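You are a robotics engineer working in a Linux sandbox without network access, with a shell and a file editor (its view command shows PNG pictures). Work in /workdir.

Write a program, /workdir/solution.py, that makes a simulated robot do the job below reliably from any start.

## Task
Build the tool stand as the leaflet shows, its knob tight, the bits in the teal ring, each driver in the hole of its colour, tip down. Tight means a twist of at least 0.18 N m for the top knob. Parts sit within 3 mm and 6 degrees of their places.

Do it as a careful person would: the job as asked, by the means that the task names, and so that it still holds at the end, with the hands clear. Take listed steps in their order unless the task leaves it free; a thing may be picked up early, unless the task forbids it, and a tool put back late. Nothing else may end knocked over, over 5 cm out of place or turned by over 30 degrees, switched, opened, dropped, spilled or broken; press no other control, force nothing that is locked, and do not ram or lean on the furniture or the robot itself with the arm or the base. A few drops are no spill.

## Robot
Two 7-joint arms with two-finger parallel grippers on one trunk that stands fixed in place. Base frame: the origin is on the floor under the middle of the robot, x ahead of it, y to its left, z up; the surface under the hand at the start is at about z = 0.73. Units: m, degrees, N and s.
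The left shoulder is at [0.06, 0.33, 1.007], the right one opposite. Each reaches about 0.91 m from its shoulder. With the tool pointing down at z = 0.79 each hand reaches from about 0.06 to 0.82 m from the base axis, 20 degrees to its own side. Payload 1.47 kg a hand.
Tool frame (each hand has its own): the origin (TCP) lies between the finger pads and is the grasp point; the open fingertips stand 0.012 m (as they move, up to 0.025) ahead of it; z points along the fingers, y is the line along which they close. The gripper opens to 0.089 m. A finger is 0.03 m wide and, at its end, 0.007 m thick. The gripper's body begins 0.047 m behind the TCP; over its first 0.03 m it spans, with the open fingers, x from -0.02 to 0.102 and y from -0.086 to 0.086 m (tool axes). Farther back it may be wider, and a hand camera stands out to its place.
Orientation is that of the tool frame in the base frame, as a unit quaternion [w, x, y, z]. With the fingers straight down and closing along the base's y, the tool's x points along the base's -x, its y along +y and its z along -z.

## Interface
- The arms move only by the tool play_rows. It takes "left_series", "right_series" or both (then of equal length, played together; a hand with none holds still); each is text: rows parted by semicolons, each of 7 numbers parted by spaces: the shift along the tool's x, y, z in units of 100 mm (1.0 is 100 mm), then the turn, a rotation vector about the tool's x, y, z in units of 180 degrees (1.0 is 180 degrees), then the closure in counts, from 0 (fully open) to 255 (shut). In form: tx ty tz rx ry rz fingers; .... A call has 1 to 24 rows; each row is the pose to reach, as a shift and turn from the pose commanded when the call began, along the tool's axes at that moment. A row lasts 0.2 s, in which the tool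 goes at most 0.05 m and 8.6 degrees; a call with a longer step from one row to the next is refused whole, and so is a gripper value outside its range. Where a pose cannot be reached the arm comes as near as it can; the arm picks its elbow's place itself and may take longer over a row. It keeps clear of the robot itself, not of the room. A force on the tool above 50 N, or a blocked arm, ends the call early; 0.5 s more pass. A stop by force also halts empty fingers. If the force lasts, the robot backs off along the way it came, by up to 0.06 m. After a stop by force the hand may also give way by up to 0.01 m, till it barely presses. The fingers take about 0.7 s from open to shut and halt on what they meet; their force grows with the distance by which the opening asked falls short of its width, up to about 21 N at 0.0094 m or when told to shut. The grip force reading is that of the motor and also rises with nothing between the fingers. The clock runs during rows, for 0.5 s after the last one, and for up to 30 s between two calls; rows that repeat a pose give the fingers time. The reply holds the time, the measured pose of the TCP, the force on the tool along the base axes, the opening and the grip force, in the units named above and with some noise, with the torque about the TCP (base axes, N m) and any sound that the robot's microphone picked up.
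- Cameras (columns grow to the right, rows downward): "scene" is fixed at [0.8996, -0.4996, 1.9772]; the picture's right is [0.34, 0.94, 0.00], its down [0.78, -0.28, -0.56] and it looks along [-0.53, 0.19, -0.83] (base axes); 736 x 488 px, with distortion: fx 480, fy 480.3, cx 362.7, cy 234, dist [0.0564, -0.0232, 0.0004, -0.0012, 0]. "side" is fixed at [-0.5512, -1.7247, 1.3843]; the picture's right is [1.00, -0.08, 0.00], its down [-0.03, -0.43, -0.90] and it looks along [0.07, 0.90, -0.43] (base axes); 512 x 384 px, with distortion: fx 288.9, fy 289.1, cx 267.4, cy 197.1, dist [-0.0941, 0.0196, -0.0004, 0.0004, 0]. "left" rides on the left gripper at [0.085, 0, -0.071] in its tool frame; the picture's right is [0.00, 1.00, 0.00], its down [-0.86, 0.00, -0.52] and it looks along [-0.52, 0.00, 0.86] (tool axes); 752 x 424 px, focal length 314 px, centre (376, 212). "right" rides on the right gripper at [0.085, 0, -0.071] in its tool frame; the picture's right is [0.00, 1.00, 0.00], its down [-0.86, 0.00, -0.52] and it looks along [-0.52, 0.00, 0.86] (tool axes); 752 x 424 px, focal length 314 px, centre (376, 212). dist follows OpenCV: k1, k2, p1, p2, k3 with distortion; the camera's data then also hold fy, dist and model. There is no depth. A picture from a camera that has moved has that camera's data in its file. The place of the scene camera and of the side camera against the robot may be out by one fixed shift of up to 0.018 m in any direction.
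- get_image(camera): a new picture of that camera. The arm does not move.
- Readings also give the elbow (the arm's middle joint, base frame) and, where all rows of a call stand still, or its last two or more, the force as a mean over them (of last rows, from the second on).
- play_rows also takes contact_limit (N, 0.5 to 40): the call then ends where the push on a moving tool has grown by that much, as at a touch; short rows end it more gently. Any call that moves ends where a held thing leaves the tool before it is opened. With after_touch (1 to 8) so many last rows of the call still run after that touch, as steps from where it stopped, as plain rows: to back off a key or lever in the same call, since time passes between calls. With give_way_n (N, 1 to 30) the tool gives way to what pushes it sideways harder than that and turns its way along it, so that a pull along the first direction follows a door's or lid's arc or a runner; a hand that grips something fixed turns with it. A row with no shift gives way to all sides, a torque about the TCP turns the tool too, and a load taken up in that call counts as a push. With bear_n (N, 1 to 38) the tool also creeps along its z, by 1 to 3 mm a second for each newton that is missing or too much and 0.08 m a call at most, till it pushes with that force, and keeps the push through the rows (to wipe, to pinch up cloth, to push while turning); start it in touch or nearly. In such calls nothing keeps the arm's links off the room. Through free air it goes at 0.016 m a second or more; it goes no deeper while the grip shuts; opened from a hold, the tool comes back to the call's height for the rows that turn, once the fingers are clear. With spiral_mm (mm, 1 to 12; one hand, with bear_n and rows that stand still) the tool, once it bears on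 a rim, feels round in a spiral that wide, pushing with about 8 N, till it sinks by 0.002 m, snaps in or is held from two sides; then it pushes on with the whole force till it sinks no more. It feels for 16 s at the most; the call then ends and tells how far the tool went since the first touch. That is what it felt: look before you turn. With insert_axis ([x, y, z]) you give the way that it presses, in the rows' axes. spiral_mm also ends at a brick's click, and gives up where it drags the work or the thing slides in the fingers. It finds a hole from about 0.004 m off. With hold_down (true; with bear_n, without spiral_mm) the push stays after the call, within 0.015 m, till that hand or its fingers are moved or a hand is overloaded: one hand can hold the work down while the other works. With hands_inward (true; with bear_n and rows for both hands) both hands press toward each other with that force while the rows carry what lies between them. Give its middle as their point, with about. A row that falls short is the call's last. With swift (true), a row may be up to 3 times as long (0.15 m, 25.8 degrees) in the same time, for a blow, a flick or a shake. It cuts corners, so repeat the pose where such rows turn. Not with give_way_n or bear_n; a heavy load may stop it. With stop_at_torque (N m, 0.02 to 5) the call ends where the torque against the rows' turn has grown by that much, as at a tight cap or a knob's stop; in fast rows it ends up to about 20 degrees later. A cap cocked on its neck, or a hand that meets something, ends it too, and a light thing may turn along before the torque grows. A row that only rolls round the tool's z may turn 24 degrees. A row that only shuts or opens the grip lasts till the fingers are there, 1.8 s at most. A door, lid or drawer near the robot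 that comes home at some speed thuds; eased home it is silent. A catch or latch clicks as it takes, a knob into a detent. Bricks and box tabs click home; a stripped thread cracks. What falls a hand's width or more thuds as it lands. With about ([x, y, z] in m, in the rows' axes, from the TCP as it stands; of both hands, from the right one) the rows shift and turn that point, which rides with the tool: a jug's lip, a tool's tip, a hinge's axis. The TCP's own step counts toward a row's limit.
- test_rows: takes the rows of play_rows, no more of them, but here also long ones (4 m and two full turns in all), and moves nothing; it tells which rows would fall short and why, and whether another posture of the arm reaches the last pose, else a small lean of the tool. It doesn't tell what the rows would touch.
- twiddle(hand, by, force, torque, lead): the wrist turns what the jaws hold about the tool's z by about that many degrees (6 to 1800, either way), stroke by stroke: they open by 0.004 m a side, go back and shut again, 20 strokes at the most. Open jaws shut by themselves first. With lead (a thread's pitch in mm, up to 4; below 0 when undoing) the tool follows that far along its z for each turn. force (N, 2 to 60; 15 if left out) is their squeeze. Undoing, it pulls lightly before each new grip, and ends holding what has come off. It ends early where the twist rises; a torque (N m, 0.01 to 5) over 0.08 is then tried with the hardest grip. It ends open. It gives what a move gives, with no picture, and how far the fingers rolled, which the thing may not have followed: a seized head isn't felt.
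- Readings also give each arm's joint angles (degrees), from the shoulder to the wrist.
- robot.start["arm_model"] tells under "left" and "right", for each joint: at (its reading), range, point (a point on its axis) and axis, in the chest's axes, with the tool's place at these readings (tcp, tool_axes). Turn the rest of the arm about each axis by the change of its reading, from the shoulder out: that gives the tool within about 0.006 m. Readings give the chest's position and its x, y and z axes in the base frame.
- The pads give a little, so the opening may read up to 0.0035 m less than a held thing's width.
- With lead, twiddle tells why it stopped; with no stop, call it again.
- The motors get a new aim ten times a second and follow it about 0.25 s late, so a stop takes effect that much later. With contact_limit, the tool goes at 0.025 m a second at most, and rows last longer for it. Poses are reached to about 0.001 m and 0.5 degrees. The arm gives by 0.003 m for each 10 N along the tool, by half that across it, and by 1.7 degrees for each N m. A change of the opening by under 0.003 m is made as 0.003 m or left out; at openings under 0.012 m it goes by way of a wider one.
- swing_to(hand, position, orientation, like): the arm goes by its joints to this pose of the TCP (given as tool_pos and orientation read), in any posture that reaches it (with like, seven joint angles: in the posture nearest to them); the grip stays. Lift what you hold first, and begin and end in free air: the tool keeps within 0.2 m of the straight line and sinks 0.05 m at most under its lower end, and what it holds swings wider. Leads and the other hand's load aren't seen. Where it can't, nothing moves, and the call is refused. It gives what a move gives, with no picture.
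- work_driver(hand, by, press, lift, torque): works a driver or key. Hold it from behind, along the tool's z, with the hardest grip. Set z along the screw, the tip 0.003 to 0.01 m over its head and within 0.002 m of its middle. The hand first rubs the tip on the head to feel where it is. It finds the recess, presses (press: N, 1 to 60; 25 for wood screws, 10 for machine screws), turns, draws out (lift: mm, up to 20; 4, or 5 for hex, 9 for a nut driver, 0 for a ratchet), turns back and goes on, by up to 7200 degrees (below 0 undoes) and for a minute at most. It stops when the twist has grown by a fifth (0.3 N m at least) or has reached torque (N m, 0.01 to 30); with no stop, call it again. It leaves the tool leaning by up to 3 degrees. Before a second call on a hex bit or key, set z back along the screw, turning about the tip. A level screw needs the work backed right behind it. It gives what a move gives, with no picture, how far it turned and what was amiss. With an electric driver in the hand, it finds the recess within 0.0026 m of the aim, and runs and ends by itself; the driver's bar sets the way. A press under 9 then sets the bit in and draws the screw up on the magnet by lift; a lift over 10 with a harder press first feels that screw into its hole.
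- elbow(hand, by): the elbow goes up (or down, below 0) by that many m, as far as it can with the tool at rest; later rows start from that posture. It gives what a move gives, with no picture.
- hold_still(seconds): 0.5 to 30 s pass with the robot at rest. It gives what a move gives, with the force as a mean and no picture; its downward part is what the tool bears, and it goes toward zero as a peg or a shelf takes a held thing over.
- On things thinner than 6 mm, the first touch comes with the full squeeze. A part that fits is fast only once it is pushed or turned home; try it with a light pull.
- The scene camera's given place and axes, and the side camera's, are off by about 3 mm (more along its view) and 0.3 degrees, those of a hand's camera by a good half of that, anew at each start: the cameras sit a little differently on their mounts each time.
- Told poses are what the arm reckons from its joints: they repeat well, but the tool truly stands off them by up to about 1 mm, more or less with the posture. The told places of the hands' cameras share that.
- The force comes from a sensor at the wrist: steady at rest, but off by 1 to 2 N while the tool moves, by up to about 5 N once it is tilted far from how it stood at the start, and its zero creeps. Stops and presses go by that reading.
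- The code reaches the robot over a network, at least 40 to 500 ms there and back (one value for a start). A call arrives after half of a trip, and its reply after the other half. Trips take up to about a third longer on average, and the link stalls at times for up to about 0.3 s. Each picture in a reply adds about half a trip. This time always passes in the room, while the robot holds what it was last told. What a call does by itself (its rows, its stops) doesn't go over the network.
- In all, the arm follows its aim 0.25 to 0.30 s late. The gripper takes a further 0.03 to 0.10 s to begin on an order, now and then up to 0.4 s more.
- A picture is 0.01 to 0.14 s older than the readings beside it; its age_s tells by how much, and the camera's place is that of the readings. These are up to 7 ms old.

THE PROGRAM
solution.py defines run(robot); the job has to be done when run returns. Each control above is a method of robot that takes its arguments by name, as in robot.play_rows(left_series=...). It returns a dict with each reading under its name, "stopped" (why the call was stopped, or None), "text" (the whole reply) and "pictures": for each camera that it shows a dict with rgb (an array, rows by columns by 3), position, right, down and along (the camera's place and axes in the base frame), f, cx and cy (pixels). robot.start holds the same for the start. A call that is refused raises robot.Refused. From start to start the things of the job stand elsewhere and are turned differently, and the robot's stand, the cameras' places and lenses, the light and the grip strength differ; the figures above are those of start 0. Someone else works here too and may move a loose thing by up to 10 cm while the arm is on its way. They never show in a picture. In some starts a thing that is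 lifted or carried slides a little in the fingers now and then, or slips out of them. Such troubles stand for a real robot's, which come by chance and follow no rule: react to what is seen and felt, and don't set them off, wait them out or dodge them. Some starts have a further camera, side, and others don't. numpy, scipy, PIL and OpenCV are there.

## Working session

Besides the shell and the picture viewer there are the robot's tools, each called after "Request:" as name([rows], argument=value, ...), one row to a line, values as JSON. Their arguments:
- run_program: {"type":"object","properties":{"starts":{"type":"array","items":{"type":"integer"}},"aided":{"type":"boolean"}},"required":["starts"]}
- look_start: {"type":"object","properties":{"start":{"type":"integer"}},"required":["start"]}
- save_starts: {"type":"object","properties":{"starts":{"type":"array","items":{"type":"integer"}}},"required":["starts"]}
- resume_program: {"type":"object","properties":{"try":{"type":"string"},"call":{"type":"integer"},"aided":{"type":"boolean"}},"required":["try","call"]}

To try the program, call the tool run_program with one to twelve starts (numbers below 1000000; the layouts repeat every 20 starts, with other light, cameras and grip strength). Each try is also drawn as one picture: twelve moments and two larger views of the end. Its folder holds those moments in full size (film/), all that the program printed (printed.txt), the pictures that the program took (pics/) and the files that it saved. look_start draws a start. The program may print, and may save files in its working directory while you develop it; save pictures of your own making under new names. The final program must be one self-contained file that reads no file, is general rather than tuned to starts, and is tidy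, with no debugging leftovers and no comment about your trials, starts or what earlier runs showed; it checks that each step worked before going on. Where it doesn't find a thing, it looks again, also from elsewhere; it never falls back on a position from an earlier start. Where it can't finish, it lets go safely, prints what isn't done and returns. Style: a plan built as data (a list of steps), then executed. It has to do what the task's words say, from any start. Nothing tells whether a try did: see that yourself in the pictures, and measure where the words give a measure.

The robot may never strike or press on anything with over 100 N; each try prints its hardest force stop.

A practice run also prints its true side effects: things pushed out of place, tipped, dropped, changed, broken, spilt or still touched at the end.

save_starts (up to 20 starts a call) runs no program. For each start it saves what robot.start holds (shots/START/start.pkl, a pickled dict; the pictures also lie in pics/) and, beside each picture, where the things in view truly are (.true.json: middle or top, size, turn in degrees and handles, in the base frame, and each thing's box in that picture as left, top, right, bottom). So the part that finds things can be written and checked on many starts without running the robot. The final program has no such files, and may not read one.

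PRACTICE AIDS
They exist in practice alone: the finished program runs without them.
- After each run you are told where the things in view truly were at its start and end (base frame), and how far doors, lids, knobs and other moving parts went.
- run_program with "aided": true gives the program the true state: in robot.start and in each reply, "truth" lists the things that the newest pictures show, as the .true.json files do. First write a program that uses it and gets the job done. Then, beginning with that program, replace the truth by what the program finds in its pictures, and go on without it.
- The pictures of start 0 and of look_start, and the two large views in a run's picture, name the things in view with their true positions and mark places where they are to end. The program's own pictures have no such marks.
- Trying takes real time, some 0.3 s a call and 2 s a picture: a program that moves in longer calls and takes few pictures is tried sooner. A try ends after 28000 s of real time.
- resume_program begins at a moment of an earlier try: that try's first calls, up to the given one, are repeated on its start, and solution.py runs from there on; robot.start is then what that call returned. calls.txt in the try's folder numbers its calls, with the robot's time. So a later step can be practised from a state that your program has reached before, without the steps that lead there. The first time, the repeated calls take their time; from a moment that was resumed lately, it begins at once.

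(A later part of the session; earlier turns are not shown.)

```bash
cd /workdir; cat src/c_vision.py
```

```text
# ---------------------------------------------------------------- pictures

class View:
    """A hand's camera at a pose of the tool, with the fingers that block its view."""

    def __init__(self, tool, shot, mount, opening):
        self.tool, self.camera, self.opening = tool, tool @ mount, opening
        self.eye = self.camera[:3, 3]
        self.focal, self.centre = shot["f"], np.array([shot["cx"], shot["cy"]]) + PIXEL_ORIGIN
        self.size = np.array(np.shape(shot["rgb"])[1::-1])
        self.blockers = [Body(finger_shape(opening), tool)]

    def project(self, points):
        local = (points - self.eye) @ self.camera[:3, :3]
        return local[..., :2] / np.maximum(local[..., 2:], 1e-3) * self.focal + self.centre

    def inside(self, pixels, border=3):
        return np.all((pixels > border) & (pixels < self.size - 1 - border), -1)

    def shows(self, points, others=()):
        clear = self.inside(self.project(points))
        for body in [*self.blockers, *others]:
            if clear.any():
                clear[clear] = ~body.hides(self.eye, points[clear])
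        return clear

    @cached_property
    def rays(self):
        pixels = np.dstack(np.indices(self.size[::-1])[::-1])
        return np.insert((pixels - self.centre) / self.focal, 2, 1, -1) @ self.camera[:3, :3].T

    def depth_of(self, bodies):
        """How far ahead each pixel meets one of these bodies, or else the table."""
        depth = (TABLE - self.eye[2]) / np.minimum(self.rays[..., 2], -0.02)
        for body in bodies:
            local = inverse(body.pose)
            for (normals, offsets), corners in zip(body.shape.solids, body.shape.corners):
                pixels = np.clip(self.project(carry(body.pose, corners)), 0, self.size).astype(int)
                box = tuple(slice(low, high + 1) for low, high in zip(pixels.min(0)[::-1], pixels.max(0)[::-1]))
                rate = self.rays[box] @ (normals @ local[:3, :3]).T
                crossing = (offsets - normals @ carry(local, self.eye)) / np.where(rate == 0, 1e-12, rate)
                enters = np.where(rate < 0, crossing, 0).max(-1)
                hit = (0 < enters) & (enters < np.where(rate >= 0, crossing, np.inf).min(-1)) & (enters < depth[box])
                depth[box][hit] = enters[hit]
        return depth


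class Picture(View):
    def __init__(self, shot, mount, opening):
        told = shift(*shot["position"])
        told[:3, :3] = Rotation.from_matrix(np.c_[shot["right"], shot["down"], shot["along"]]).as_matrix()
        super().__init__(told @ inverse(CAMERA_MOUNT), shot, mount, opening)
        self.rgb = cv2.GaussianBlur(np.asarray(shot["rgb"], np.float32), (0, 0), 0.7)
        self.grain = max(0.4, float(np.median(np.linalg.norm(np.gradient(self.rgb[::4], axis=1), axis=-1))))
        self.white = np.log(np.median(self.rgb, (0, 1)) + 4)

    def balance(self, middle):
        """Takes the work mat round this place as the reference for all colours."""
        spots = grid(middle, (-0.2, 0.1), (-0.27, 0.27), 0.01)
        spots = spots[self.shows(spots)]
        if len(spots) > 50:
            self.white = np.median(np.log(self.sample(self.rgb, self.project(spots)) + 4), 0)
        return self

    def relative(self, rgb):
        """Red and blue against green, and brightness, all as logarithms and relative to the mat."""
        red, green, blue = np.moveaxis(np.log(rgb + 4) - self.white, -1, 0)
        return np.stack([red - green, blue - green, green], -1)

    def colours(self, points):
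        return self.relative(self.sample(self.rgb, self.project(points)))

    @cached_property
    def evidence(self):
        """For each of eight directions, how surely an edge across it runs by each pixel."""
        smooth = cv2.GaussianBlur(self.rgb, (0, 0), 0.7)
        down, right = np.gradient(smooth, axis=(0, 1))
        layers = []
        for cos, sin in polar(1, np.arange(8) * 22.5).astype(np.float32):
            step = np.linalg.norm(cos * right + sin * down, axis=-1) - np.linalg.norm(cos * down - sin * right, axis=-1)
            step = np.maximum(step - 0.5 * self.grain, 0)
            layers.append(cv2.dilate(step / (step + 2 + self.grain), np.ones((3, 3))))
        hidden = np.ones(self.rgb.shape[:2], np.uint8)
        hidden[1:-1, 1:-1] = 0
        for box in finger_boxes(self.opening):
            corners = carry(self.tool, np.array(list(itertools.product(box[:2], box[2:4], box[4:]))) * MM)
            cv2.fillConvexPoly(hidden, cv2.convexHull(self.project(corners).astype(np.int32)), 1)
        return np.where(cv2.dilate(hidden, np.ones((5, 5))) > 0, np.float32(0.15), layers)

    def rate(self, shape, pose, shifts, turning=True):
        """How well the shape's edges are met at this pose, after each of some small shifts."""
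        eye = carry(inverse(pose), self.eye)
        edges = shape.seen_from(eye)
        edges = edges[(edges[:, 7] <= turning) & ~shape.hides(eye, edges[:, :3])]
        edges = edges[::1 + len(edges) // 160]
        across = self.trace(edges, pose)[1]
        layer = np.round(np.arctan2(across[:, 1], across[:, 0]) / (np.pi / 8)).astype(int) % 8
        pixels = self.project(carry(pose, edges[:, :3]) + shifts[:, None])
        pixels = np.clip(pixels + 0.5, 0, self.size - 1).astype(int)
        return self.evidence[layer, pixels[..., 1], pixels[..., 0]].mean(1)

    def sample(self, image, pixels):
        table = pixels.astype(np.float32).reshape(-1, pixels.shape[-2], 2)
        values = cv2.remap(image, table, None, cv2.INTER_LINEAR, borderMode=cv2.BORDER_REPLICATE)
        return values.reshape(*pixels.shape[:-1], -1)

    def edges_of(self, shape, pose, others=()):
        """The shape's edge points that this picture would show."""
        eye = carry(inverse(pose), self.eye)
        edges = shape.seen_from(eye)
        edges = edges[~shape.hides(eye, edges[:, :3])]
        return edges[self.shows(carry(pose, edges[:, :3]), others)]

    def trace(self, edges, pose):
        """Where edge points fall in the picture, and the directions across them."""
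        pixels = self.project(carry(pose, edges[:, :3]))
        along = unit(self.project(carry(pose, edges[:, :3] + 0.2 * MM * edges[:, 3:6])) - pixels)
        return pixels, np.stack([-along[:, 1], along[:, 0]], -1)

    def nearest_steps(self, pixels, across, signs, reach):
        """How far across each edge point the likeliest step in tone lies, and how much to trust it."""
        offsets = np.arange(-np.ceil(2.5 * reach) - 1, np.ceil(2.5 * reach) + 1.1, 0.5)
        line = pixels[:, None] + offsets[:, None] * across[:, None]
        along = np.stack([across[:, 1], -across[:, 0]], -1)[:, None]
        profile = sum(self.sample(self.rgb, line + k * along) for k in (-1, 0, 1)) / 3
        slope = profile[:, 2:] - profile[:, :-2]
        strength = np.linalg.norm(slope, axis=-1) * (signs[:, None] * slope.sum(-1) >= 0)
        before, at, after = strength[:, :-2], strength[:, 1:-1], strength[:, 2:]
        peaks = (at >= before) & (at > after) & (at > 2 * self.grain)
        places = offsets[2:-2] + 0.25 * (before - after) / np.minimum(before - 2 * at + after, -1e-6) * peaks
        merit = peaks * np.sqrt(at) * np.exp(-0.5 * (places / reach) ** 2)
        best = np.arange(len(pixels)), merit.argmax(1)
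        return places[best], (merit[best] > 0) * np.clip(at[best] / (8 * self.grain), 0, 1)


@dataclass
class Fit:
    pose: np.ndarray
    support: float = 0.0
    points: int = 0


def fit(shape, guess, pictures, doubt, others=(), reaches=(4, 2.5, 1.5, 1, 1), turning=True):
    """Moves a shape until its edges lie on those of the pictures.

    doubt holds how far the guess may be off along (mm) and about (degrees) the shape's own axes.
    """
    prior = np.diag(1 / np.r_[np.array(doubt[:3]) * MM, np.radians(doubt[3:])] ** 2)
    pose, support, count = guess, 0.0, 0
    for reach in reaches:
        rates, misses, trust = [], [], []
        for picture in pictures:
            edges = picture.edges_of(shape, pose, others)
            edges = edges[edges[:, 7] <= turning]
            if len(edges) == 0:
                continue
            pixels, across = picture.trace(edges, pose)
            miss, weight = picture.nearest_steps(pixels, across, edges[:, 6], reach)
            moved = [picture.project(carry(nudged(pose, step), edges[:, :3])) for step in 1e-5 * np.eye(6)]
            rates.append(np.sum((np.array(moved) - pixels) * across, -1).T / 1e-5)
            misses.append(miss)
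            trust.append(weight)
        if not rates:
            return Fit(pose)
        rates, misses, trust = map(np.concatenate, (rates, misses, trust))
        step, drift = np.zeros(6), step_between(guess, pose)
        for _ in range(4):
            weights = trust / (1 + ((misses - rates @ step) / (0.7 * reach)) ** 2) ** 2
            step = np.linalg.solve(rates.T * weights @ rates + prior, rates.T * weights @ misses - prior @ drift)
        pose = nudged(pose, step)
        support, count = np.mean((np.abs(misses - rates @ step) < 0.9) * np.minimum(2 * trust, 1)), len(misses)
    return Fit(pose, float(support), count)


def fit_about(frame, bodies, pictures, doubt, others=()):
    """Fits bodies as one, with the doubt along this frame's axes, and from farther off if they are not met at once.

    The result's pose is the change that takes them to where they are seen.
    """
    group = Group(bodies, frame)
    best = fit(group, frame, pictures, doubt, others)
    if best.support < 0.7:
        for axis, sign in itertools.product(np.flatnonzero(np.array(doubt) > 1), (-2, 2)):
            step = np.eye(6)[axis] * sign * doubt[axis] * (MM if axis < 3 else np.pi / 180)
            found = fit(group, nudged(frame, step), pictures, doubt, others)
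            if found.support > best.support + 0.08:
                best = found
    log("  fit", [getattr(b, "name", "") for b in bodies][:1], (step_between(frame, best.pose) * SC).round(1), round(best.support, 2), best.points)
    return Fit(best.pose @ inverse(frame), best.support, best.points)


def measure_mount(shots):
    """The camera's true place on the hand, from where the open fingers show in these pictures."""
    outline, found = open_finger_outline(), []
    for shot in shots:
        picture = Picture(shot, CAMERA_MOUNT, FULL_OPENING)
        picture.blockers = []
        starts = [picture.tool @ shift(0, side, 0) @ shift(*ahead * CAMERA_MOUNT[:3, 2])
                  for side in (-1.5 * MM, 1.5 * MM) for ahead in (-4 * MM, 0, 4 * MM)]
        best = max((fit(outline, start, [picture], (5, 5, 5, 0.01, 0.01, 0.01), reaches=(6, 4, 2, 1, 1))
                    for start in starts), key=lambda result: result.support)
        if best.support > 0.8:
            found.append(step_between(best.pose, picture.tool))
    return nudged(np.eye(4), np.median(found, 0)) @ CAMERA_MOUNT if found else CAMERA_MOUNT


def colour_match(colours, wanted):
    """1 for the wanted colour, toward 0 for others; glare and shade are allowed for."""
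    wanted = np.array(wanted)
    leeway = np.r_[0.15 + 0.7 * np.abs(wanted[:2]), 0.6]
    return np.exp(-0.5 * np.sum(((colours - wanted) / leeway) ** 2, -1))


def search(kind, rests, places, picture, keep=4):
    """The likeliest poses for a thing that lies in one of these ways at one of these places."""
    found = []
    for rest in rests:
        spots = carry(rest, kind.shape.spots) + places[:, None]
        seen = picture.inside(picture.project(places))
        tint = np.zeros(len(places))
        for part in np.array_split(np.flatnonzero(seen), 1 + seen.sum() // 8000):
            if len(part):
                tint[part] = colour_match(np.median(picture.colours(spots[part]), 1), kind.colour)
        likely = np.flatnonzero(tint > 0.15)
        tiles = np.floor(places[likely, :2] / 0.06) @ (1, 1000)
        for tile in np.unique(tiles):
            members = likely[tiles == tile]
            middle = places[members].mean(0)
            merit = picture.rate(kind.shape, shift(*middle) @ rest, places[members] - middle, turning=False)
            merit *= 0.5 + 0.5 * tint[members]
            found.append((merit.max(), shift(*places[members[merit.argmax()]]) @ rest))
    return [pose for _, pose in sorted(found, key=lambda entry: -entry[0])[:keep]]


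def best_turn(shape, pose, pictures, others):
    """The turn about its own axis at which the marks of a keyed thing are met best."""
    def merit(degrees):
        turned, met = pose @ turn(Z, degrees), []
        for picture in pictures:
            edges = shape.edges[shape.edges[:, 7] > 0]
            edges = edges[picture.shows(carry(turned, edges[:, :3]), others)]
            if len(edges):
                miss, weight = picture.nearest_steps(*picture.trace(edges, turned), edges[:, 6], 1.5)
                met.append(weight * np.exp(-0.5 * (miss / 1.5) ** 2))
        return np.concatenate(met).mean() if met else 0
    return pose @ turn(Z, max(np.arange(0, 360, 2.5), key=merit))


def name_colours(colours):
    """Gives each of eight colours its own name from the palette."""
    distances = np.linalg.norm((np.array(colours)[:, None] - list(PALETTE.values())) * (1, 1, 0.4), axis=-1)
    return [list(PALETTE)[k] for k in linear_sum_assignment(distances ** 2)[1]]
```

```bash
cd /workdir; cat src/d_rods.py src/e_arm.py
```

```text
# ---------------------------------------------------------------- finding a fallen bit or driver

class Changes:
    """Where a picture differs from an earlier one from the same place, but for the things known to have moved."""

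    def __init__(self, picture, earlier, bodies, moved, part):
        self.picture, self.depth = picture, picture.depth_of(bodies)
        behind = np.minimum(self.depth + 2 * MM, picture.depth_of([]))
        self.telling = cv2.dilate(np.uint8(picture.depth_of(moved + picture.blockers) < behind), np.ones((5, 5))) == 0
        odd = self.difference(earlier, 2 * part.kind.radius * MM * picture.focal / 0.2)
        self.strength = np.clip(odd / (2 * np.percentile(odd, 80) + 0.03) - 0.3, 0, 1) * self.telling
        if part.colour is not None:
            self.strength *= np.sqrt(colour_match(picture.relative(picture.rgb), PALETTE[part.colour]))

    def difference(self, earlier, width):
        """The change in tone at each pixel, without slight shifts and without changes of light over wide areas."""
        picture = self.picture
        places = earlier.project(picture.eye + picture.rays * self.depth[..., None])
        greys = [np.uint8(rgb.mean(-1)) for rgb in (picture.rgb, picture.sample(earlier.rgb, places))]
        flow = cv2.DISOpticalFlow_create(cv2.DISOPTICAL_FLOW_PRESET_MEDIUM).calc(*greys, None)
        changes = []
        for slip in (0, np.clip(flow, -4, 4)):
            now, before = np.log(picture.rgb + 20), np.log(picture.sample(earlier.rgb, places + slip) + 20)
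            ratio = np.uint8(np.clip(128.5 + 128 * (now - before), 0, 255))
            now -= cv2.medianBlur(ratio, 2 * int(2.5 * width) + 1) / 128 - 1
            near = np.ones((3, 3))
            changes.append(np.abs(now - np.clip(now, cv2.erode(before, near), cv2.dilate(before, near))).max(-1))
        return np.minimum(*changes)

    def read(self, points):
        """How much has changed at these points, and whether the picture can tell."""
        pixels = self.picture.project(points)
        column, row = np.moveaxis(np.clip(pixels + 0.5, 0, self.picture.size - 1).astype(int), -1, 0)
        ahead = (points - self.picture.eye) @ self.picture.camera[:3, 2]
        tells = self.picture.inside(pixels) & (ahead < self.depth[row, column] + 2 * MM) & self.telling[row, column]
        return self.strength[row, column] * tells, tells

    def merit(self, kind, middles, axes):
        """High where all along a rod's stout part has changed, but not on both sides of it or beyond its ends."""
        middles, half = middles[:, None], np.ptp(kind.stout) / 2 * MM * axes[:, None]
        across = np.cross(axes[:, None], unit(middles - self.picture.eye))
        line, aside = middles + np.linspace(-0.95, 0.95, 8)[:, None] * half, kind.radius * MM * unit(across)
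        (one, tells), (other, _) = (self.read(line + side * aside) for side in (-0.45, 0.45))
        flanks = np.minimum(*(self.read(line[:, 1::2] + side * aside)[0] for side in (-2.5, 2.5)))
        beyond = self.read(middles + np.c_[[-1.35, 1.35]] * half)[0]
        size = np.linalg.norm(across[:, 0], axis=-1) + 0.15
        return size * (((one + other) / 2 - 0.35 * tells).mean(1) - 0.7 * flanks.mean(1) - 0.1 * beyond.mean(1))

    def suspects(self, height):
        """Points along the rays through the changes, from the surface behind them up to this height."""
        found = np.flatnonzero(self.strength > 0.5)
        found = found[::1 + len(found) // 8000]
        depths = self.depth.ravel()[found, None] - np.arange(2 * MM, height, 3 * MM)
        return (self.picture.eye + self.picture.rays.reshape(-1, 1, 3)[found] * depths[..., None]).reshape(-1, 3)


def search_rod(kind, views, ground, allowed):
    """The merit, middle and axis of the likeliest rod that rests on the ground and shows in these views."""
    def merit(middles, axes):
        along = (np.linspace(0, kind.height, 7) - np.mean(kind.stout)) * MM
        points = middles[:, None] + np.r_[along, -along][:, None] * axes[:, None]
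        afloat = np.maximum((points[..., 2] - ground(points)).min(1) - (kind.radius + 2) * MM, 0)
        return sum(view.merit(kind, middles, axes) for view in views) - afloat / 0.01 - 9 * ~allowed(middles)

    points = np.concatenate([view.suspects(0.7 * kind.height * MM + 0.01) for view in views])
    points = points[allowed(points)]
    agreement = sum(strength - 0.35 * tells for strength, tells in (view.read(points) for view in views))
    points = points[np.argsort(-agreement)[:20000]]
    points = points[np.sort(np.unique(np.round(points / (1.2 * kind.radius * MM)), axis=0, return_index=True)[1])][:600]
    rises = np.linspace(0, 1, 100) ** 1.5
    axes = np.c_[polar(np.sqrt(1 - rises[:, None] ** 2), 137.5 * np.arange(100)), rises]
    middles, axes = np.repeat(points, len(axes), 0), np.tile(axes, (len(points), 1))
    merits, found = merit(middles, axes), [(0.0, None, None)]
    length, chance = np.ptp(kind.stout) * MM, np.random.default_rng(0)
    while len(found) < 12 and np.any(merits > 0):
        middle, axis = middles[merits.argmax()], axes[merits.argmax()]
        merits[(np.linalg.norm(middles - middle, axis=1) < length / 2) & (np.abs(axes @ axis) > 0.7)] = 0
        for scale in (1, 0.6, 0.35, 0.2):
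            noise = scale * np.r_[np.zeros((1, 7)), chance.normal(size=(300, 7))]
            tried = (middle + 0.6 * kind.radius * MM * noise[:, :3] + 0.15 * length * noise[:, 3:4] * axis,
                     unit(axis + 0.12 * noise[:, 4:]))
            rated = merit(*tried)
            middle, axis = (values[rated.argmax()] for values in tried)
        found.append((rated.max(), middle, axis))
    return max(found, key=lambda entry: entry[0])


def pose_along(point, axis, height):
    """The pose of a rod with this axis that has this height (mm) at the point; its y axis lies level."""
    pose = shift(*point) @ turn(Z, np.degrees(np.arctan2(axis[1], axis[0])))
    return pose @ turn(Y, np.degrees(np.arccos(np.clip(axis[2], -1, 1)))) @ shift(z=-height * MM)


class Outlines:
    """Tells how well a rod's outline shows in a picture. Edges are summed along the rod, since steel is faint."""

    def __init__(self, picture, kind, others):
        self.picture, self.kind = picture, kind
        self.layers = np.dstack([np.log(picture.rgb + 20), cv2.erode(np.float32(picture.depth_of(others + picture.blockers)), np.ones((5, 5)))])

    def scores(self, axis, middles):
        """The merits of rods with this axis at these middles, and how much they count; the picture may be out by 1 mm."""
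        picture, centre = self.picture, middles.mean(0)
        across = np.cross(axis, unit(centre - picture.eye))
        weight, across = np.linalg.norm(across), unit(across)
        sights = middles - picture.eye
        normal = np.cross(axis, across)
        places = (picture.eye + sights * ((centre - picture.eye) @ normal / (sights @ normal))[:, None] - centre)
        pitch = np.array([self.kind.height / 40 * MM, 0.8 * np.linalg.norm(centre - picture.eye) / picture.focal])
        places = places @ np.c_[axis, across] / pitch
        reach = np.minimum(np.abs(places).max(0) + (28, 8 + self.kind.radius * 2 * MM / pitch[1]), 90).astype(int)
        lengths, widths = (np.arange(-count, count + 1) * step for count, step in zip(reach, pitch))
        points = centre + lengths[:, None, None] * axis + widths[:, None] * across
        pixels = picture.project(points)
        patch = picture.sample(self.layers, pixels)
        clear = picture.inside(pixels) & ((points - picture.eye) @ picture.camera[:3, 2] < patch[..., 3] + 0.008)
        merit = self.match(patch[..., :3], np.float32(clear), pitch)
        for sigma in np.array([1.0, 0.8]) * MM / pitch:
            steps = np.arange(-int(2.5 * sigma) - 1, int(2.5 * sigma) + 2)
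            merit = np.max([np.roll(merit, step, 0) - SLACK * (step / sigma) ** 2 for step in steps], 0).T
        return weight * picture.sample(merit, (places + reach)[None, :, ::-1]).ravel(), weight * clear.mean()

    def match(self, tones, clear, pitch):
        """For each place of a patch that runs along the rod: edges where its outline is, and none just outside."""
        def edges(slopes, size, blur):
            summed = cv2.blur(slopes, size)
            height = np.linalg.norm(summed, axis=-1) - 0.8 * np.linalg.norm(cv2.GaussianBlur(summed, blur, 0), axis=-1)
            return np.clip(height, 0, None) / (np.abs(height) + FAINT) - 0.15 * cv2.blur(clear, size)

        def at(layer, height, side):
            offset = np.array([side, height - self.kind.height / 2]) * MM / pitch[::-1]
            return cv2.warpAffine(layer, np.c_[np.eye(2), -offset], layer.shape[::-1])

        along, across = np.gradient(tones, axis=(0, 1)) * clear[..., None]
        sides, merit, total = edges(across, (1, 9), (15, 1)), 0, 0
        rim = 3.5 * pitch[1] / MM
        for height in np.array([-0.15, 0.1, 0.25, 0.4, 0.53, 0.75, 0.88, 1.15]) * self.kind.height:
            radii = [radius / MM for _, _, radius, bottom, top in self.kind.shape.rods if bottom <= height * MM <= top]
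            for side in (-1, 1):
                if radii:
                    merit += at(sides, height, side * radii[0]) - OUT * at(sides, height, side * max(radii[0] + rim, self.kind.radius))
                    total += 1
                else:
                    merit -= OUT * at(sides, height, side * self.kind.radius * (1 if height < 0 else 0.5))
        steps = cv2.blur(np.linalg.norm(along, axis=-1), (int(1.6 * self.kind.radius * MM / pitch[1]) | 1, 1))
        steps /= steps + STEP
        plain = np.linspace(*self.kind.shoulders[:2], 7)[1:-1]
        return merit / total + END * (np.mean([at(steps, height, 0) for height in self.kind.shoulders], 0)
                                      - np.mean([at(steps, height, 0) for height in plain], 0))

SLACK, FAINT, OUT, END, STEP = 0.02, 0.004, 0.5, 0.7, 0.02


def axes_round(axis, spread, step):
    """Directions within this many degrees of an axis."""
    frame, steps = pose_along(np.zeros(3), axis, 0), np.arange(-spread, spread + 0.1, step)
    return [(frame @ turn(X, a) @ turn(Y, b))[:3, 2] for a in steps for b in steps if np.hypot(a, b) <= spread]


def best_rod(outlines, axes, middles):
    """The best rod among these axes and middles."""
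    best = Fit(None, -np.inf)
    for axis in axes:
        merits, weights = zip(*(outline.scores(axis, middles) for outline in outlines))
        merits = sum(merits) / (0.3 + sum(weights))
        if merits.max() > best.support:
            best = Fit(pose_along(middles[merits.argmax()], axis, outlines[0].kind.height / 2), merits.max())
    return best


def level_round(point, reach):
    return grid(point, (-reach, reach), (-reach, reach), 0.4 * MM) + (point[2] - TABLE) * Z


def fit_rod(kind, middle, axis, outlines, ground, holes):
    """The rod near this line: leaning any way, but rather in one of these holes, or flat or upright on the ground.

    A bit that stands shows less than one that lies, and its shadow looks much like one that lies.
    """
    steps, half = np.arange(-7, 7.1, 1.4) * MM, kind.height / 2 * MM
    cube = np.stack(np.meshgrid(steps, steps, steps), -1).reshape(-1, 3)
    floor = min(ground(middle), TABLE if ground(middle) > middle[2] + 0.01 else np.inf)
    ways = [(0.3 if kind is BIT else 0.03, [Z], hole[None, :3, 3] + half * Z) for hole in holes
            if np.linalg.norm(hole[:3, 3] + half * Z - middle) < 0.025]
    for way in (axis, -axis):
        centre = middle + (half - np.mean(kind.stout) * MM) * way
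        ways.append((0, axes_round(way, *((18, 6) if kind is BIT else (6, 1.5))), centre + cube))
        if kind is BIT and abs(axis[2]) < 0.5 and middle[2] < floor + 0.008:
            ways.append((0.08, [carry(turn(Z, degrees), unit(way * (1, 1, 0))) for degrees in range(-24, 25, 3)],
                         level_round(np.r_[centre[:2], floor + 2.1 * MM], 7 * MM)))
    if kind is BIT:
        ways.append((0.25, [Z], level_round(np.r_[middle[:2], floor + half], 20 * MM)))
    results = [(best_rod(outlines, axes, middles), bonus) for bonus, axes, middles in ways]
    for found, bonus in results:
        log("   rod", bonus, (carry(found.pose, (0, 0, half)) / MM).round(1), found.pose[:3, 2], round(found.support, 2))
    return max(results, key=lambda result: result[0].support + result[1] * (result[0].support > 0.25))[0]


# ---------------------------------------------------------------- arms

class Mishap(Exception):
    """A step did not go as planned; it may be tried again."""


def heading_of(tool):
    """How far a tool is turned about the vertical; at 0 its camera is on the robot's side."""
    return np.degrees(np.arctan2(-tool[0, 1], tool[1, 1]))


def tool_at(place, heading=0.0, tilt=0.0):
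    return shift(*place) @ turn(Z, heading) @ turn(Y, tilt) @ DOWN


def between(start, end, sweep=None, stride=0.04, twist=8.0):
    """Evenly spaced poses from after the start to the end, turning by sweep about the vertical."""
    if sweep is None:
        sweep = wrapped(heading_of(end) - heading_of(start))
    rest = step_between(start, turn(Z, -sweep) @ end)[3:]
    way = end[:3, 3] - start[:3, 3]
    count = int(np.ceil(max(np.linalg.norm(way) / stride, np.hypot(sweep, np.degrees(np.linalg.norm(rest))) / twist, 0.5)))
    poses = []
    for share in np.arange(1, count + 1) / count:
        pose = turn(Z, share * sweep) @ nudged(start, np.r_[0, 0, 0, share * rest])
        pose[:3, 3] = start[:3, 3] + share * way
        poses.append(pose)
    return poses


class Arm:
    def __init__(self, robot, side):
        self.robot, self.side = robot, side
        self.sense = 1 if side == "left" else -1
        self.shoulder = np.array([0.06, 0.33 * self.sense, 1.007])
        self.rest_pose = tool_at((0.30, 0.42 * self.sense, 1.04), 55 * self.sense)
        self.closure, self.mount = 0, CAMERA_MOUNT
        self.load, self.hold = None, None
        self.bias = np.zeros(3)
        self.first_shot = robot.start["pictures"][side]
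        self.read(robot.start)

    def read(self, reply):
        w, x, y, z = reply[f"{self.side}_orientation"]
        self.reported = np.array(reply[f"{self.side}_tool_pos"])
        self.pose = shift(*self.reported + self.bias)
        self.pose[:3, :3] = Rotation.from_quat([x, y, z, w]).as_matrix()
        self.opening = reply[f"{self.side}_opening"]
        self.force = np.array(reply[f"{self.side}_wrist_force"])
        self.torque = np.array(reply[f"{self.side}_wrist_torque"])
        self.joints = reply[f"{self.side}_joint angles"]
        return reply

    def shoot(self):
        return self.robot.get_image(camera=self.side)["pictures"][self.side]

    def look(self):
        picture = Picture(self.shoot(), self.mount, self.opening)
        self.pose = picture.tool
        self.bias += 0.3 * (self.pose[:3, 3] - self.reported - self.bias)
        return picture

    def view_at(self, tool):
        return View(tool, self.first_shot, self.mount, FULL_OPENING)

    def outline(self, *openings):
        """Points all over the hand as it is and at these openings, and over its load, in the tool's frame."""
        points = [hand_points(opening) for opening in (self.opening, *openings)]
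        return np.concatenate(points + ([carry(self.hold, self.load.shape.points)] if self.load else []))

    def rows(self, poses):
        steps, before = [], np.zeros(3)
        for pose in poses:
            step = step_between(self.pose, pose)
            twins = step[3:] + np.outer([0, -2 * np.pi, 2 * np.pi], unit(step[3:]))
            before = twins[np.linalg.norm(twins - before, axis=1).argmin()]
            steps.append(np.r_[step[:3], before])
        series = "; ".join(" ".join(f"{value:.6f}" for value in (*step[:3] * 10, *step[3:] / np.pi))
                           + f" {self.closure}" for step in steps)
        return {f"{self.side}_series": series}

    def follow(self, poses, **options):
        """Plays poses; returns why the arm stopped early, or None."""
        for first in range(0, len(poses), 24):
            batch = poses[first:first + 24]
            reply = self.read(self.robot.play_rows(**self.rows(batch), **options))
            if reply["stopped"]:
                return reply["stopped"]
            if "out of reach" in reply["text"] and np.linalg.norm(self.pose[:3, 3] - batch[-1][:3, 3]) > 3 * MM:
                return "out of reach"
        return None

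    def move(self, *poses, stride=0.04, **options):
        """Goes in straight lines through these poses."""
        legs = [between(a, b, stride=stride) for a, b in zip([self.pose, *poses], poses)]
        return self.follow(sum(legs, []), **options)

    def set_opening(self, opening):
        self.closure = int(np.clip(round(255 * (1 - opening / FULL_OPENING)), 0, 255))

    def grip(self, opening):
        self.set_opening(opening)
        self.follow([self.pose] * 2)

    def swing(self, tool):
        """Goes to a pose high in the air and ends with the elbow up and the wrist at ease."""
        like = [-self.sense * self.bearing(tool), -20, 0, 130, 0, 70, self.winding(tool) - 175]
        orientation = np.roll(Rotation.from_matrix(tool[:3, :3]).as_quat(), 1)
        try:
            self.read(self.robot.swing_to(hand=self.side, position=tool[:3, 3].tolist(),
                                          orientation=orientation.tolist(), like=[float(angle) for angle in like]))
        except self.robot.Refused:
            self.move(tool)

    def can_follow(self, poses):
        picked = [poses[k] for k in np.unique(np.linspace(0, len(poses) - 1, 24).round().astype(int))]
        try:
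            return "fall short" not in self.robot.test_rows(**self.rows(picked))["text"]
        except self.robot.Refused:
            return False

    def bearing(self, tool):
        wrist = carry(tool, (0, 0, -0.247)) - self.shoulder
        return np.degrees(np.arctan2(wrist[1], wrist[0]))

    def winding(self, tool, near=175):
        """The wrist's turn at a pose: about 0 to 360 degrees from one of its stops to the other."""
        return near + wrapped(self.sense * (heading_of(tool) - self.bearing(tool)) - near)

    @property
    def wound(self):
        return self.winding(self.pose, self.joints[6] + 175)

    @property
    def askew(self):
        """How far the shoulder has drifted from the posture with the elbow up, in degrees."""
        return abs(self.joints[0] + self.sense * self.bearing(self.pose))

    def sweep(self, start, end, wound):
        """The turn about the vertical between two poses that keeps the wrist off its stops."""
        return self.sense * (self.winding(end) - wound) + self.bearing(end) - self.bearing(start)

    def strain(self, tool):
        """How awkward a pose is for this arm; infinite where it is out of reach."""
        toward = self.shoulder - carry(tool, (0, 0, -0.247))
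        span = np.linalg.norm(toward - 0.076 * unit(toward - tool[:3, 2] * (toward @ tool[:3, 2])))
        if not 0.15 < span < 0.644:
            return np.inf
        wound = self.winding(tool)
        if not 6 < wound < 335:
            return np.inf
        return (max(0, span - 0.59) / 0.025) ** 2 + (max(0, 0.25 - span) / 0.04) ** 2 \
            + (max(0, 25 - wound) / 20) ** 2 + max(0, wound - 60) / 200 + (max(0, -self.sense * tool[1, 3]) / 0.14) ** 2
```

```bash
cd /workdir; cat src/f_bench.py
```

```text
# ---------------------------------------------------------------- the bench and what is on it

LOOSE_PARTS = {"well disc": WELL_DISC, "colour disc": COLOUR_DISC, "teal ring": BIT_RING,
               "spacer tube": SPACER, "knob": KNOB}
MAT = (-0.205, 0.11), (-0.30, 0.30)
RESTING = (3, 3, 0.5, 0.05, 0.05, 2)
FIXED = (2, 2, 0.5, 0.05, 0.05, 0.3)


@dataclass(eq=False)
class Part(Body):
    """Its state is one of fixed, loose, racked, held, lost, fallen and placed.

    misses holds the places where it seemed to be and was not.
    """
    name: str = ""
    kind: Kind = None
    state: str = "loose"
    slot: np.ndarray = None
    colour: str = None
    misses: list = field(default_factory=list)

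    @property
    def middle(self):
        return carry(self.pose, (0, 0, self.kind.height / 2 * MM))


def new_part(name, kind, state="loose", slot=None):
    return Part(kind.shape, None, name, kind, state, slot)


class Relief:
    """The height of everything on the bench; what stays above it can come and go straight up."""
    CELL, CORNER, SIZE = 2 * MM, np.array([0.0, -0.8]), (500, 800)

    def __init__(self, bodies, post, leaflet):
        x, y = (self.CORNER[k] + self.CELL * np.arange(self.SIZE[k]) for k in (0, 1))
        self.heights = np.full(self.SIZE, TABLE, np.float32)
        if post is not None:
            self.heights[:, np.abs(y - post[1]) > 0.40] += 0.035
            self.heights[:, np.abs(y - post[1]) > 0.52] += 0.07
        self.heights = np.maximum(self.heights, TABLE + np.clip(2 * (x - leaflet), 0, 0.3)[:, None]).astype(np.float32)
        for corners in (carry(body.pose, corners) for body in bodies for corners in body.shape.corners):
            outline = np.round((corners[:, 1::-1] - self.CORNER[::-1]) / self.CELL).astype(np.int32)
            layer = np.zeros(self.SIZE, np.float32)
            cv2.fillConvexPoly(layer, cv2.convexHull(outline), float(corners[:, 2].max()))
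            np.maximum(self.heights, layer, out=self.heights)
        self.widened = {}

    def cells(self, points):
        index = np.clip(np.round((points[..., :2] - self.CORNER) / self.CELL).astype(int), 0, np.array(self.SIZE) - 1)
        return index[..., 0], index[..., 1]

    def under(self, points, margin=0.0):
        """The height of the tallest thing within a margin of each point."""
        count = round(margin / self.CELL)
        if count not in self.widened:
            disc = cv2.getStructuringElement(cv2.MORPH_ELLIPSE, (2 * count + 1,) * 2)
            self.widened[count] = cv2.dilate(self.heights, disc)
        return self.widened[count][self.cells(points)]

    def with_stray(self, kind):
        """Makes room for a bit or driver that may stand or lean anywhere."""
        length = kind.height * MM
        spread = cv2.dilate(self.heights, np.ones((1 + int(length / 2 / self.CELL),) * 2))
        self.heights, self.widened = np.maximum(self.heights, np.minimum(spread + 0.8 * length, TABLE + 0.2)), {}
        return self

    def room(self, points):
        """How far the bare table reaches round each point."""
        bare = np.uint8(self.heights < TABLE + MM)
        return cv2.distanceTransform(bare, cv2.DIST_L2, 5)[self.cells(points)] * self.CELL

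    def shortfall(self, points, margin):
        """How far these points must rise to clear all that stands within a margin of them."""
        return float(np.max(self.under(points, margin) - points[:, 2]))

    def crowding(self, points):
        """0 with room all round, more where it is tight, infinite where the points would touch."""
        if self.shortfall(points, 0) > 0:
            return np.inf
        return sum(cost for margin, cost in ((2 * MM, 12), (4 * MM, 3), (6 * MM, 2), (12 * MM, 1.5), (24 * MM, 0.5))
                   if self.shortfall(points, margin) > 0)


def within_a_row(a, b):
    step = step_between(a, b)
    return np.linalg.norm(step[:3]) < 0.036 and np.degrees(np.linalg.norm(step[3:])) < 8.1


def route(arm, start, end, wound, relief, points):
    """Poses from start to end: straight up, over whatever is or may come in the way, straight down."""
    def clear_height(pose):
        placed = carry(pose, points)
        return pose[2, 3] + max(0, relief.shortfall(placed, 12 * MM) + 0.012, TABLE + 0.04 - placed[:, 2].min())

    way = [start] + between(start, end, arm.sweep(start, end, wound), stride=0.01, twist=4)
    needed = np.array([clear_height(pose) for pose in way])
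    needed = np.maximum(needed, np.maximum(np.r_[needed[1:], 0], np.r_[0, needed[:-1]]))
    heights = np.minimum(np.maximum.accumulate(needed), np.maximum.accumulate(needed[::-1])[::-1])
    for order in (slice(None), slice(None, None, -1)):
        slope = 0.02 * np.arange(len(way))
        heights[order] = np.maximum.accumulate(heights[order] + slope) - slope
    way = [raised(pose, height - pose[2, 3]) for pose, height in zip(way, heights)]
    poses = [start]
    for pose, following in zip(way, way[1:] + [None]):
        if len(poses) == 1 or following is None or not within_a_row(poses[-1], following):
            poses += between(poses[-1], pose)
    return poses[1:] + between(poses[-1], end)


class Bench:
    """The arms, and where everything is as far as they have seen."""

    def __init__(self, robot):
        self.robot = robot
        self.arms = [Arm(robot, side) for side in ("left", "right")]
        self.base, self.rack = new_part("base", BASE, "fixed"), new_part("rack", RACK, "fixed")
        parts = [self.base, self.rack] + [new_part(name, kind) for name, kind in LOOSE_PARTS.items()]
        for word, kind, places in (("bit", BIT, RACK_BITS), ("driver", DRIVER, RACK_DRIVERS)):
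            parts += [new_part(f"{word} {k + 1}", kind, "racked", shift(*np.array([*place, RACK_FLOOR]) * MM))
                      for k, place in enumerate(places)]
        self.parts = {part.name: part for part in parts}
        self.hole_colours, self.record = None, None

    @property
    def post(self):
        return None if self.base.pose is None else self.base.pose[:3, 3]

    def in_state(self, *states):
        return [part for part in self.parts.values() if part.state in states and part.pose is not None]

    def bodies(self, *left_out):
        return [part for part in self.in_state("fixed", "loose", "racked", "fallen", "placed") if part not in left_out]

    def loads(self):
        return [Body(arm.load.shape, arm.pose @ arm.hold) for arm in self.arms if arm.load is not None]

    def fill_rack(self):
        for part in self.parts.values():
            if part.state == "racked":
                part.pose = self.rack.pose @ part.slot

    def relief(self, *left_out):
        """The leaflet leans back from behind the post, and from behind whatever lies there."""
        if self.post is None:
            return Relief([], None, 0.55)
        backs = [carry(part.pose, part.shape.points)[:, 0].max() + 0.02 * (part.state == "fallen")
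                 for part in left_out if part.pose is not None]
        relief = Relief(self.bodies(*left_out), self.post, max([self.post[0] + MAT[0][1], *backs]))
        for part in self.in_state("lost"):
            if part.kind.stout:
                relief.with_stray(part.kind)
        return relief

    # ------------------------------------------------------------ moving about

    def other(self, arm):
        return self.arms[arm is self.arms[0]]

    def make_way(self, arm):
        if not self.resting(self.other(arm)):
            self.rest(self.other(arm))
        if arm.askew > 50 and arm.load is None:
            self.rest(arm)

    def travel(self, arm, end, opening=None, near=()):
        """Goes to a pose with the other arm out of the way; near names the parts that the hand may come close to."""
        self.make_way(arm)
        self.fly(arm, end, opening, near)

    def way_to(self, arm, end, opening=None, near=()):
        return route(arm, arm.pose, end, arm.wound, self.relief(*near), arm.outline(opening or arm.opening))

    def fly(self, arm, end, opening=None, near=()):
        """The fingers open or close on the way only once the hand is clear of what it was near."""
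        poses = self.way_to(arm, end, opening, near)
        if opening is not None:
            if self.relief().shortfall(carry(arm.pose, hand_points(opening)), 6 * MM) > 0:
                arm.follow(poses[:max(1, np.argmax([pose[2, 3] for pose in poses]) + 1)])
                poses = self.way_to(arm, end, opening, near)
            arm.set_opening(opening)
        stop = arm.follow(poses)
        if stop:
            raise Mishap(f"the {arm.side} arm stopped on its way: {stop}")

    def resting(self, arm):
        return np.linalg.norm(arm.pose[:3, 3] - arm.rest_pose[:3, 3]) < 0.02

    def rest(self, arm):
        try:
            self.fly(arm, arm.rest_pose)
        except Mishap:
            arm.move(raised(arm.pose, max(0, 1.0 - arm.pose[2, 3])))
        if arm.askew > 15 or not self.resting(arm):
            arm.swing(arm.rest_pose)

    # ------------------------------------------------------------ looking

    def look(self, arm):
        return arm.look().balance((0.5, 0.0) if self.post is None else self.post)

    def nearest_arms(self, place):
        return sorted(self.arms, key=lambda arm: np.linalg.norm(arm.shoulder - place) + 0.15 * self.resting(arm))

    def views_of(self, place, height, arms, swings=(25, 75, 130)):
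        """Pictures of a place from this height above it, taken from one side after another."""
        for arm, swing in itertools.product(arms, swings):
            heading = arm.bearing(shift(*place) @ DOWN) + arm.sense * swing
            pose = tool_at(place + [*polar(-0.3 * height + 0.025, heading), height], heading, 0)
            if arm.strain(pose) < np.inf:
                self.travel(arm, pose, FULL_OPENING)
                yield self.look(arm)

    def overviews(self):
        """Pictures of the whole mat, the most useful first."""
        left, right = self.arms
        for arm, x, y, z, heading, tilt in [
                (left, -0.10, 0.13, 1.00, 5, 15), (right, -0.10, -0.19, 1.00, -5, 15),
                (right, 0.0, -0.33, 0.98, -25, 5), (left, -0.03, 0.06, 0.98, -10, 5),
                (left, -0.02, 0.28, 0.97, 30, 10), (left, -0.17, 0.2, 0.97, 20, 20),
                (right, -0.17, -0.08, 0.97, 0, 20), (right, -0.05, -0.10, 0.99, -40, 0)]:
            pose = tool_at((self.post[0] + x, self.post[1] + y, z), heading, tilt)
            if arm.winding(pose, 0) < 12:
                pose = tool_at(pose[:3, 3], arm.bearing(pose) + 20 * arm.sense, tilt)
            if arm.strain(pose) < np.inf:
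                self.travel(arm, pose, FULL_OPENING)
                yield self.look(arm)

    def choose_views(self, targets, aims, count, relief):
        """Arms and poses that show these points, each as near as there is room and where it adds most to the others."""
        hand, bodies, options, chosen = hand_points(FULL_OPENING), self.bodies(), [], []
        for aim, heading, tilt in itertools.product(aims, range(0, 360, 20), (5, -15, -32)):
            for distance in (0.13, 0.16, 0.19, 0.22, 0.26, 0.3):
                pose = tool_at(aim, heading, tilt) @ shift(*-CAMERA_MOUNT[:3, 3] - distance * carry(turn(Y, -20), Z))
                arms = [arm for arm in self.arms if arm.strain(pose) < 6]
                if arms and relief.shortfall(carry(pose, hand), 12 * MM) < -0.02:
                    view = arms[0].view_at(pose)
                    worth = view.shows(targets, bodies) / np.linalg.norm(view.eye - targets, axis=1)
                    worth *= 0.5 + np.linalg.norm(unit(view.eye - aim)[:2])
                    options += [(arm, pose, unit(view.eye - targets), worth / (1 + arm.strain(pose) / 10)) for arm in arms]
                    break
        while options and len(chosen) < count:
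            options.sort(key=lambda option: option[3].sum() * (0.9 if self.resting(option[0]) else 1))
            arm, pose, sights, seen = options.pop()
            chosen.append((arm, pose))
            for _, _, others, worth in options:
                worth *= np.where(seen > 0, np.clip(np.linalg.norm(others - sights, axis=1), 0.1, 0.6), 1)
        return chosen

    def visit(self, views):
        """The pictures from those of these views that can be reached, by their place in the list."""
        pictures = {}
        for k in sorted(range(len(views)), key=lambda k: (self.resting(views[k][0]), views[k][0].side, views[k][0].winding(views[k][1]))):
            arm, pose = views[k]
            self.make_way(arm)
            if arm.can_follow(self.way_to(arm, pose, FULL_OPENING)):
                self.fly(arm, pose, FULL_OPENING)
                pictures[k] = self.look(arm)
        return pictures

    # ------------------------------------------------------------ keeping track of things

    def track(self, parts, pictures, doubt, enough=0.5):
        """Moves these parts, as one, to where the pictures show them; tells whether they do."""
        found = fit_about(shift(*parts[0].middle), parts, pictures, doubt, self.bodies(*parts) + self.loads())
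        clear = found.support > enough and found.points > 8
        for part in parts * clear:
            part.pose = found.pose @ part.pose
        return clear

    def track_rack(self, picture):
        self.track([self.rack], [picture], FIXED)
        self.fill_rack()

    def track_stand(self, pictures):
        """The stand is loose on the mat; the bits and drivers in it go along without being fitted."""
        before, placed = self.base.pose, self.in_state("placed")
        seen = self.track([self.base] + [part for part in placed if part.kind.stout is None], pictures, RESTING, 0.45)
        for part in placed:
            if part.kind.stout is not None:
                part.pose = self.base.pose @ inverse(before) @ part.pose
        return seen

    def measure_stand(self, arm):
        """Finds the stand from close by, in this arm's own reckoning."""
        pictures = list(self.views_of(self.post, 0.175, [arm], (15, 70)))
        if self.track_stand(pictures):
            return
        stand = [self.base] + self.in_state("placed")
        group, shifts = Group(stand, self.base.pose), grid((0, 0), (-0.12, 0.12), (-0.12, 0.12), 2 * MM) - TABLE * Z
        pose = shift(*shifts[sum(picture.rate(group, self.base.pose, shifts) for picture in pictures).argmax()]) @ self.base.pose
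        pose = max((pose @ turn(Z, degrees) for degrees in range(-40, 41, 2)),
                   key=lambda turned: sum(picture.rate(group, turned, np.zeros((1, 3)))[0] for picture in pictures))
        for part, member in zip(stand, group.members):
            part.pose = pose @ member.pose
        if not self.track_stand(pictures):
            raise Mishap("the stand is not clearly seen")

    def read_colours(self, spots, pictures):
        """Names eight colours; each of the spots gives the points of its colour for a picture."""
        samples = [[] for _ in spots]
        for picture in pictures:
            for found, place in zip(samples, spots):
                points = place(picture)
                points = points[picture.shows(points, self.bodies())]
                found += list(picture.colours(points)) if len(points) else []
            if all(len(found) >= 12 for found in samples):
                colours = [np.median(found, 0) for found in samples]
                log("colours", name_colours(colours))
                return name_colours(colours)
        raise Mishap("not all colours can be seen")


# ---------------------------------------------------------------- finding things

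def spot(bench, part, pictures, places):
    """Looks for an upright part at these places; keeps its pose if it is clearly there."""
    kind, others, best = part.kind, bench.bodies(part), (0.62, None)
    for picture in pictures:
        for pose in search(kind, [np.eye(4)], places, picture):
            pose = fit(kind.shape, pose, [picture], (4, 4, 0.3, 0.1, 0.1, 3), reaches=(3, 1.5), turning=False).pose
            if any(np.linalg.norm(other.pose[:2, 3] - pose[:2, 3]) < 0.8 * (other.kind.radius + kind.radius) * MM
                   for other in others if other.kind not in (RACK, BIT, DRIVER)):
                continue
            if kind.keyed:
                pose = best_turn(kind.shape, pose, [picture], others)
            found = fit(kind.shape, pose, [picture], (4, 4, 0.5, 0.1, 0.1, 4), others, reaches=(3, 2, 1, 1))
            tint = colour_match(np.median(picture.colours(carry(found.pose, kind.shape.spots)), 0), kind.colour)
            merit = found.support * (0.5 + 0.5 * tint) * min(1, found.points / 50)
            if merit > best[0]:
                best = merit, found.pose
    log("spot", part.name, round(best[0], 2), None if best[1] is None else (best[1][:3, 3] / MM, round(yaw_of(best[1]))))
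    if best[1] is not None:
        part.pose = best[1]
    return best[1] is not None


def find_fixtures(bench):
    """Measures how the cameras sit on the hands, and finds the base and the rack."""
    shots = {arm: [arm.first_shot] for arm in bench.arms}
    places = grid((0, 0), (0.25, 0.75), (-0.45, 0.35), 3 * MM)
    for arm in bench.arms:
        arm.set_opening(FULL_OPENING)
        arm.move(raised(arm.pose, max(0, 1.04 - arm.pose[2, 3])))
        arm.swing(tool_at((0.36, 0.3 * arm.sense, 1.05), 15 * arm.sense))
    for x, y, tilt in ((0.38, 0.2, 12), (0.30, 0.15, 15), (0.46, 0.15, 5)):
        pictures = []
        for arm in bench.arms:
            arm.move(tool_at((x, y * arm.sense, 1.03), 0, tilt))
            shots[arm].append(arm.shoot())
            arm.mount = measure_mount(shots[arm])
            pictures.append(Picture(shots[arm][-1], arm.mount, arm.opening).balance((0.5, 0.0)))
        for fixture in (bench.base, bench.rack):
            if fixture.pose is None:
                spot(bench, fixture, pictures, places)
        if bench.base.pose is not None and bench.rack.pose is not None:
            return bench.fill_rack()
    raise Mishap("the base or the rack was not found")


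def find_loose(bench, wanted):
    """Looks from one place after another until all these parts are found."""
    places = grid(bench.post, (-0.25, 0.2), (-0.40, 0.40), 3 * MM)
    for picture in bench.overviews():
        for part in wanted:
            if part.pose is None:
                spot(bench, part, [picture], places)
        if all(part.pose is not None for part in wanted):
            return


def find_moved(bench, part):
    """Looks round the place where a loose part was, then all over the bench."""
    before, part.pose = part.pose, None
    if before is not None:
        place = np.r_[before[:2, 3], TABLE]
        for picture in bench.views_of(place, 0.21, bench.nearest_arms(place)[:1], (25, 75)):
            if spot(bench, part, [picture], grid(place, (-0.13, 0.13), (-0.13, 0.13), 2.5 * MM)):
                break
    if part.pose is None:
        find_loose(bench, [part])
    if part.pose is None:
        raise Mishap(f"the {part.name} is nowhere to be seen")
    part.state = "loose"


@dataclass
class Record:
    """Pictures of the bench, with the views that they were taken from and the poses that the parts had."""
    views: list
    pictures: dict
    poses: dict


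def record_bench(bench, kind):
    """Takes the pictures against which a part of this kind will show if it falls."""
    middle = (bench.post + bench.rack.pose[:3, 3]) / 2
    targets = np.r_[grid(middle, (-0.1, 0.13), (-0.2, 0.2), 0.016), grid(middle, (-0.22, 0.2), (-0.3, 0.4), 0.035)]
    rim = np.c_[polar(0.052, np.arange(0, 360, 12)), np.zeros(30)]
    targets = np.concatenate([targets + 4 * MM * Z] + [bench.post + rim * scale + height * Z for scale, height in
                                                       ((1, 0.03), (1, 0.085), (0.6, 0.085), (0.6, 0.11))])
    aims = [bench.post + 0.05 * Z, middle, bench.rack.pose[:3, 3] + 0.03 * X]
    views = bench.choose_views(targets, aims, 8, bench.relief().with_stray(kind))
    bench.record = Record(views, bench.visit(views), {part: part.pose for part in bench.bodies()})


def changes_for(bench, part):
    record, pictures = bench.record, bench.visit(bench.record.views)
    moved = [Body(other.shape, pose) for other, before in record.poses.items() if other.slot is not None and other.state != "racked"
             and (other.state != "placed" or np.linalg.norm(before - other.pose) > 0.01)
             for pose in [before] + [other.pose] * (other.state == "placed")]
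    log("CHANGES", part.name, {k: picture.number for k, picture in pictures.items()}, {k: picture.number for k, picture in record.pictures.items()})
    return [Changes(picture, record.pictures[k], bench.bodies(), moved, part) for k, picture in pictures.items() if k in record.pictures]


def empty_holes(bench, kind):
    """The poses of a bit or driver in those holes of the rack and the stand that have none."""
    host, places, height = (("teal ring", BIT_HOLES, BIT_SEAT) if kind is BIT else ("colour disc", DRIVER_HOLES, DRIVER_SEAT))
    holes = [bench.parts[host].pose @ shift(*np.array([*place, height]) * MM) for place in places]
    holes += [bench.rack.pose @ part.slot for part in bench.parts.values() if part.kind is kind]
    return [hole for hole in holes if all(np.linalg.norm((hole - part.pose)[:3, 3]) > 5 * MM for part in bench.bodies())]


def look_closer(bench, part, middle, axis, ground):
    """Checks a suspect from close by; keeps the part's pose if it is there."""
    kind, others, holes = part.kind, bench.bodies(), empty_holes(bench, part.kind)
    part.pose, part.state = pose_along(middle, axis, np.mean(kind.stout)), "fallen"
    line = middle + np.outer(np.linspace(-0.5, 0.5, 9) * kind.height * MM, axis)
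    line[:, 2] = np.maximum(line[:, 2], TABLE + 2 * MM)
    relief = bench.relief().with_stray(BIT)
    part.state = "lost"
    views = bench.choose_views(line, [middle], 4 if kind is BIT else 3, relief)
    part.state = "fallen"
    pictures = bench.visit(views).values()
    log("CLOSER", part.name, [picture.number for picture in pictures], middle.round(4).tolist(), axis.round(3).tolist())
    part.state = "lost"
    if not pictures:
        return False
    found = fit_rod(kind, middle, axis, [Outlines(picture, kind, others) for picture in pictures], ground, holes)
    if found.support > 0.28:
        part.pose, part.state = found.pose, "fallen"
        if np.linalg.norm((bench.rack.pose @ part.slot - part.pose)[:3, 3]) < MM:
            part.state = "racked"
    return part.state != "lost"


def find_fallen(bench, part):
    """Looks for a bit or driver by what has changed on the bench; it changes nothing by falling back into the rack."""
    def allowed(points):
        missed = sum(np.linalg.norm(points - miss, axis=-1) < 0.3 * part.kind.height * MM for miss in part.misses)
        off = np.abs(points[:, :2] - bench.post[:2] + (0.08, 0))
        return (missed < 2) & (off[:, 0] < 0.28) & (off[:, 1] < 0.5)

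    relief, views = Relief(bench.bodies(), None, 1.0), changes_for(bench, part)
    home = carry(bench.rack.pose @ part.slot, [(0, 0, np.mean(part.kind.stout) * MM)])
    for _ in range(4):
        merit, middle, axis = search_rod(part.kind, views, lambda points: relief.under(points, 2 * MM), allowed)
        log("suspect", round(merit, 2), None if middle is None else (middle / MM).round(), axis)
        if merit < 0.8 and allowed(home)[0]:
            middle, axis = home[0], Z
        elif merit < 0.2:
            break
        if look_closer(bench, part, middle, axis, relief.under):
            return
        part.misses += [middle] * 2
    part.misses.clear()
    raise Mishap(f"the {part.name} is nowhere to be seen")


def find_again(bench, part):
    return find_moved(bench, part) if part.slot is None else find_fallen(bench, part)
```

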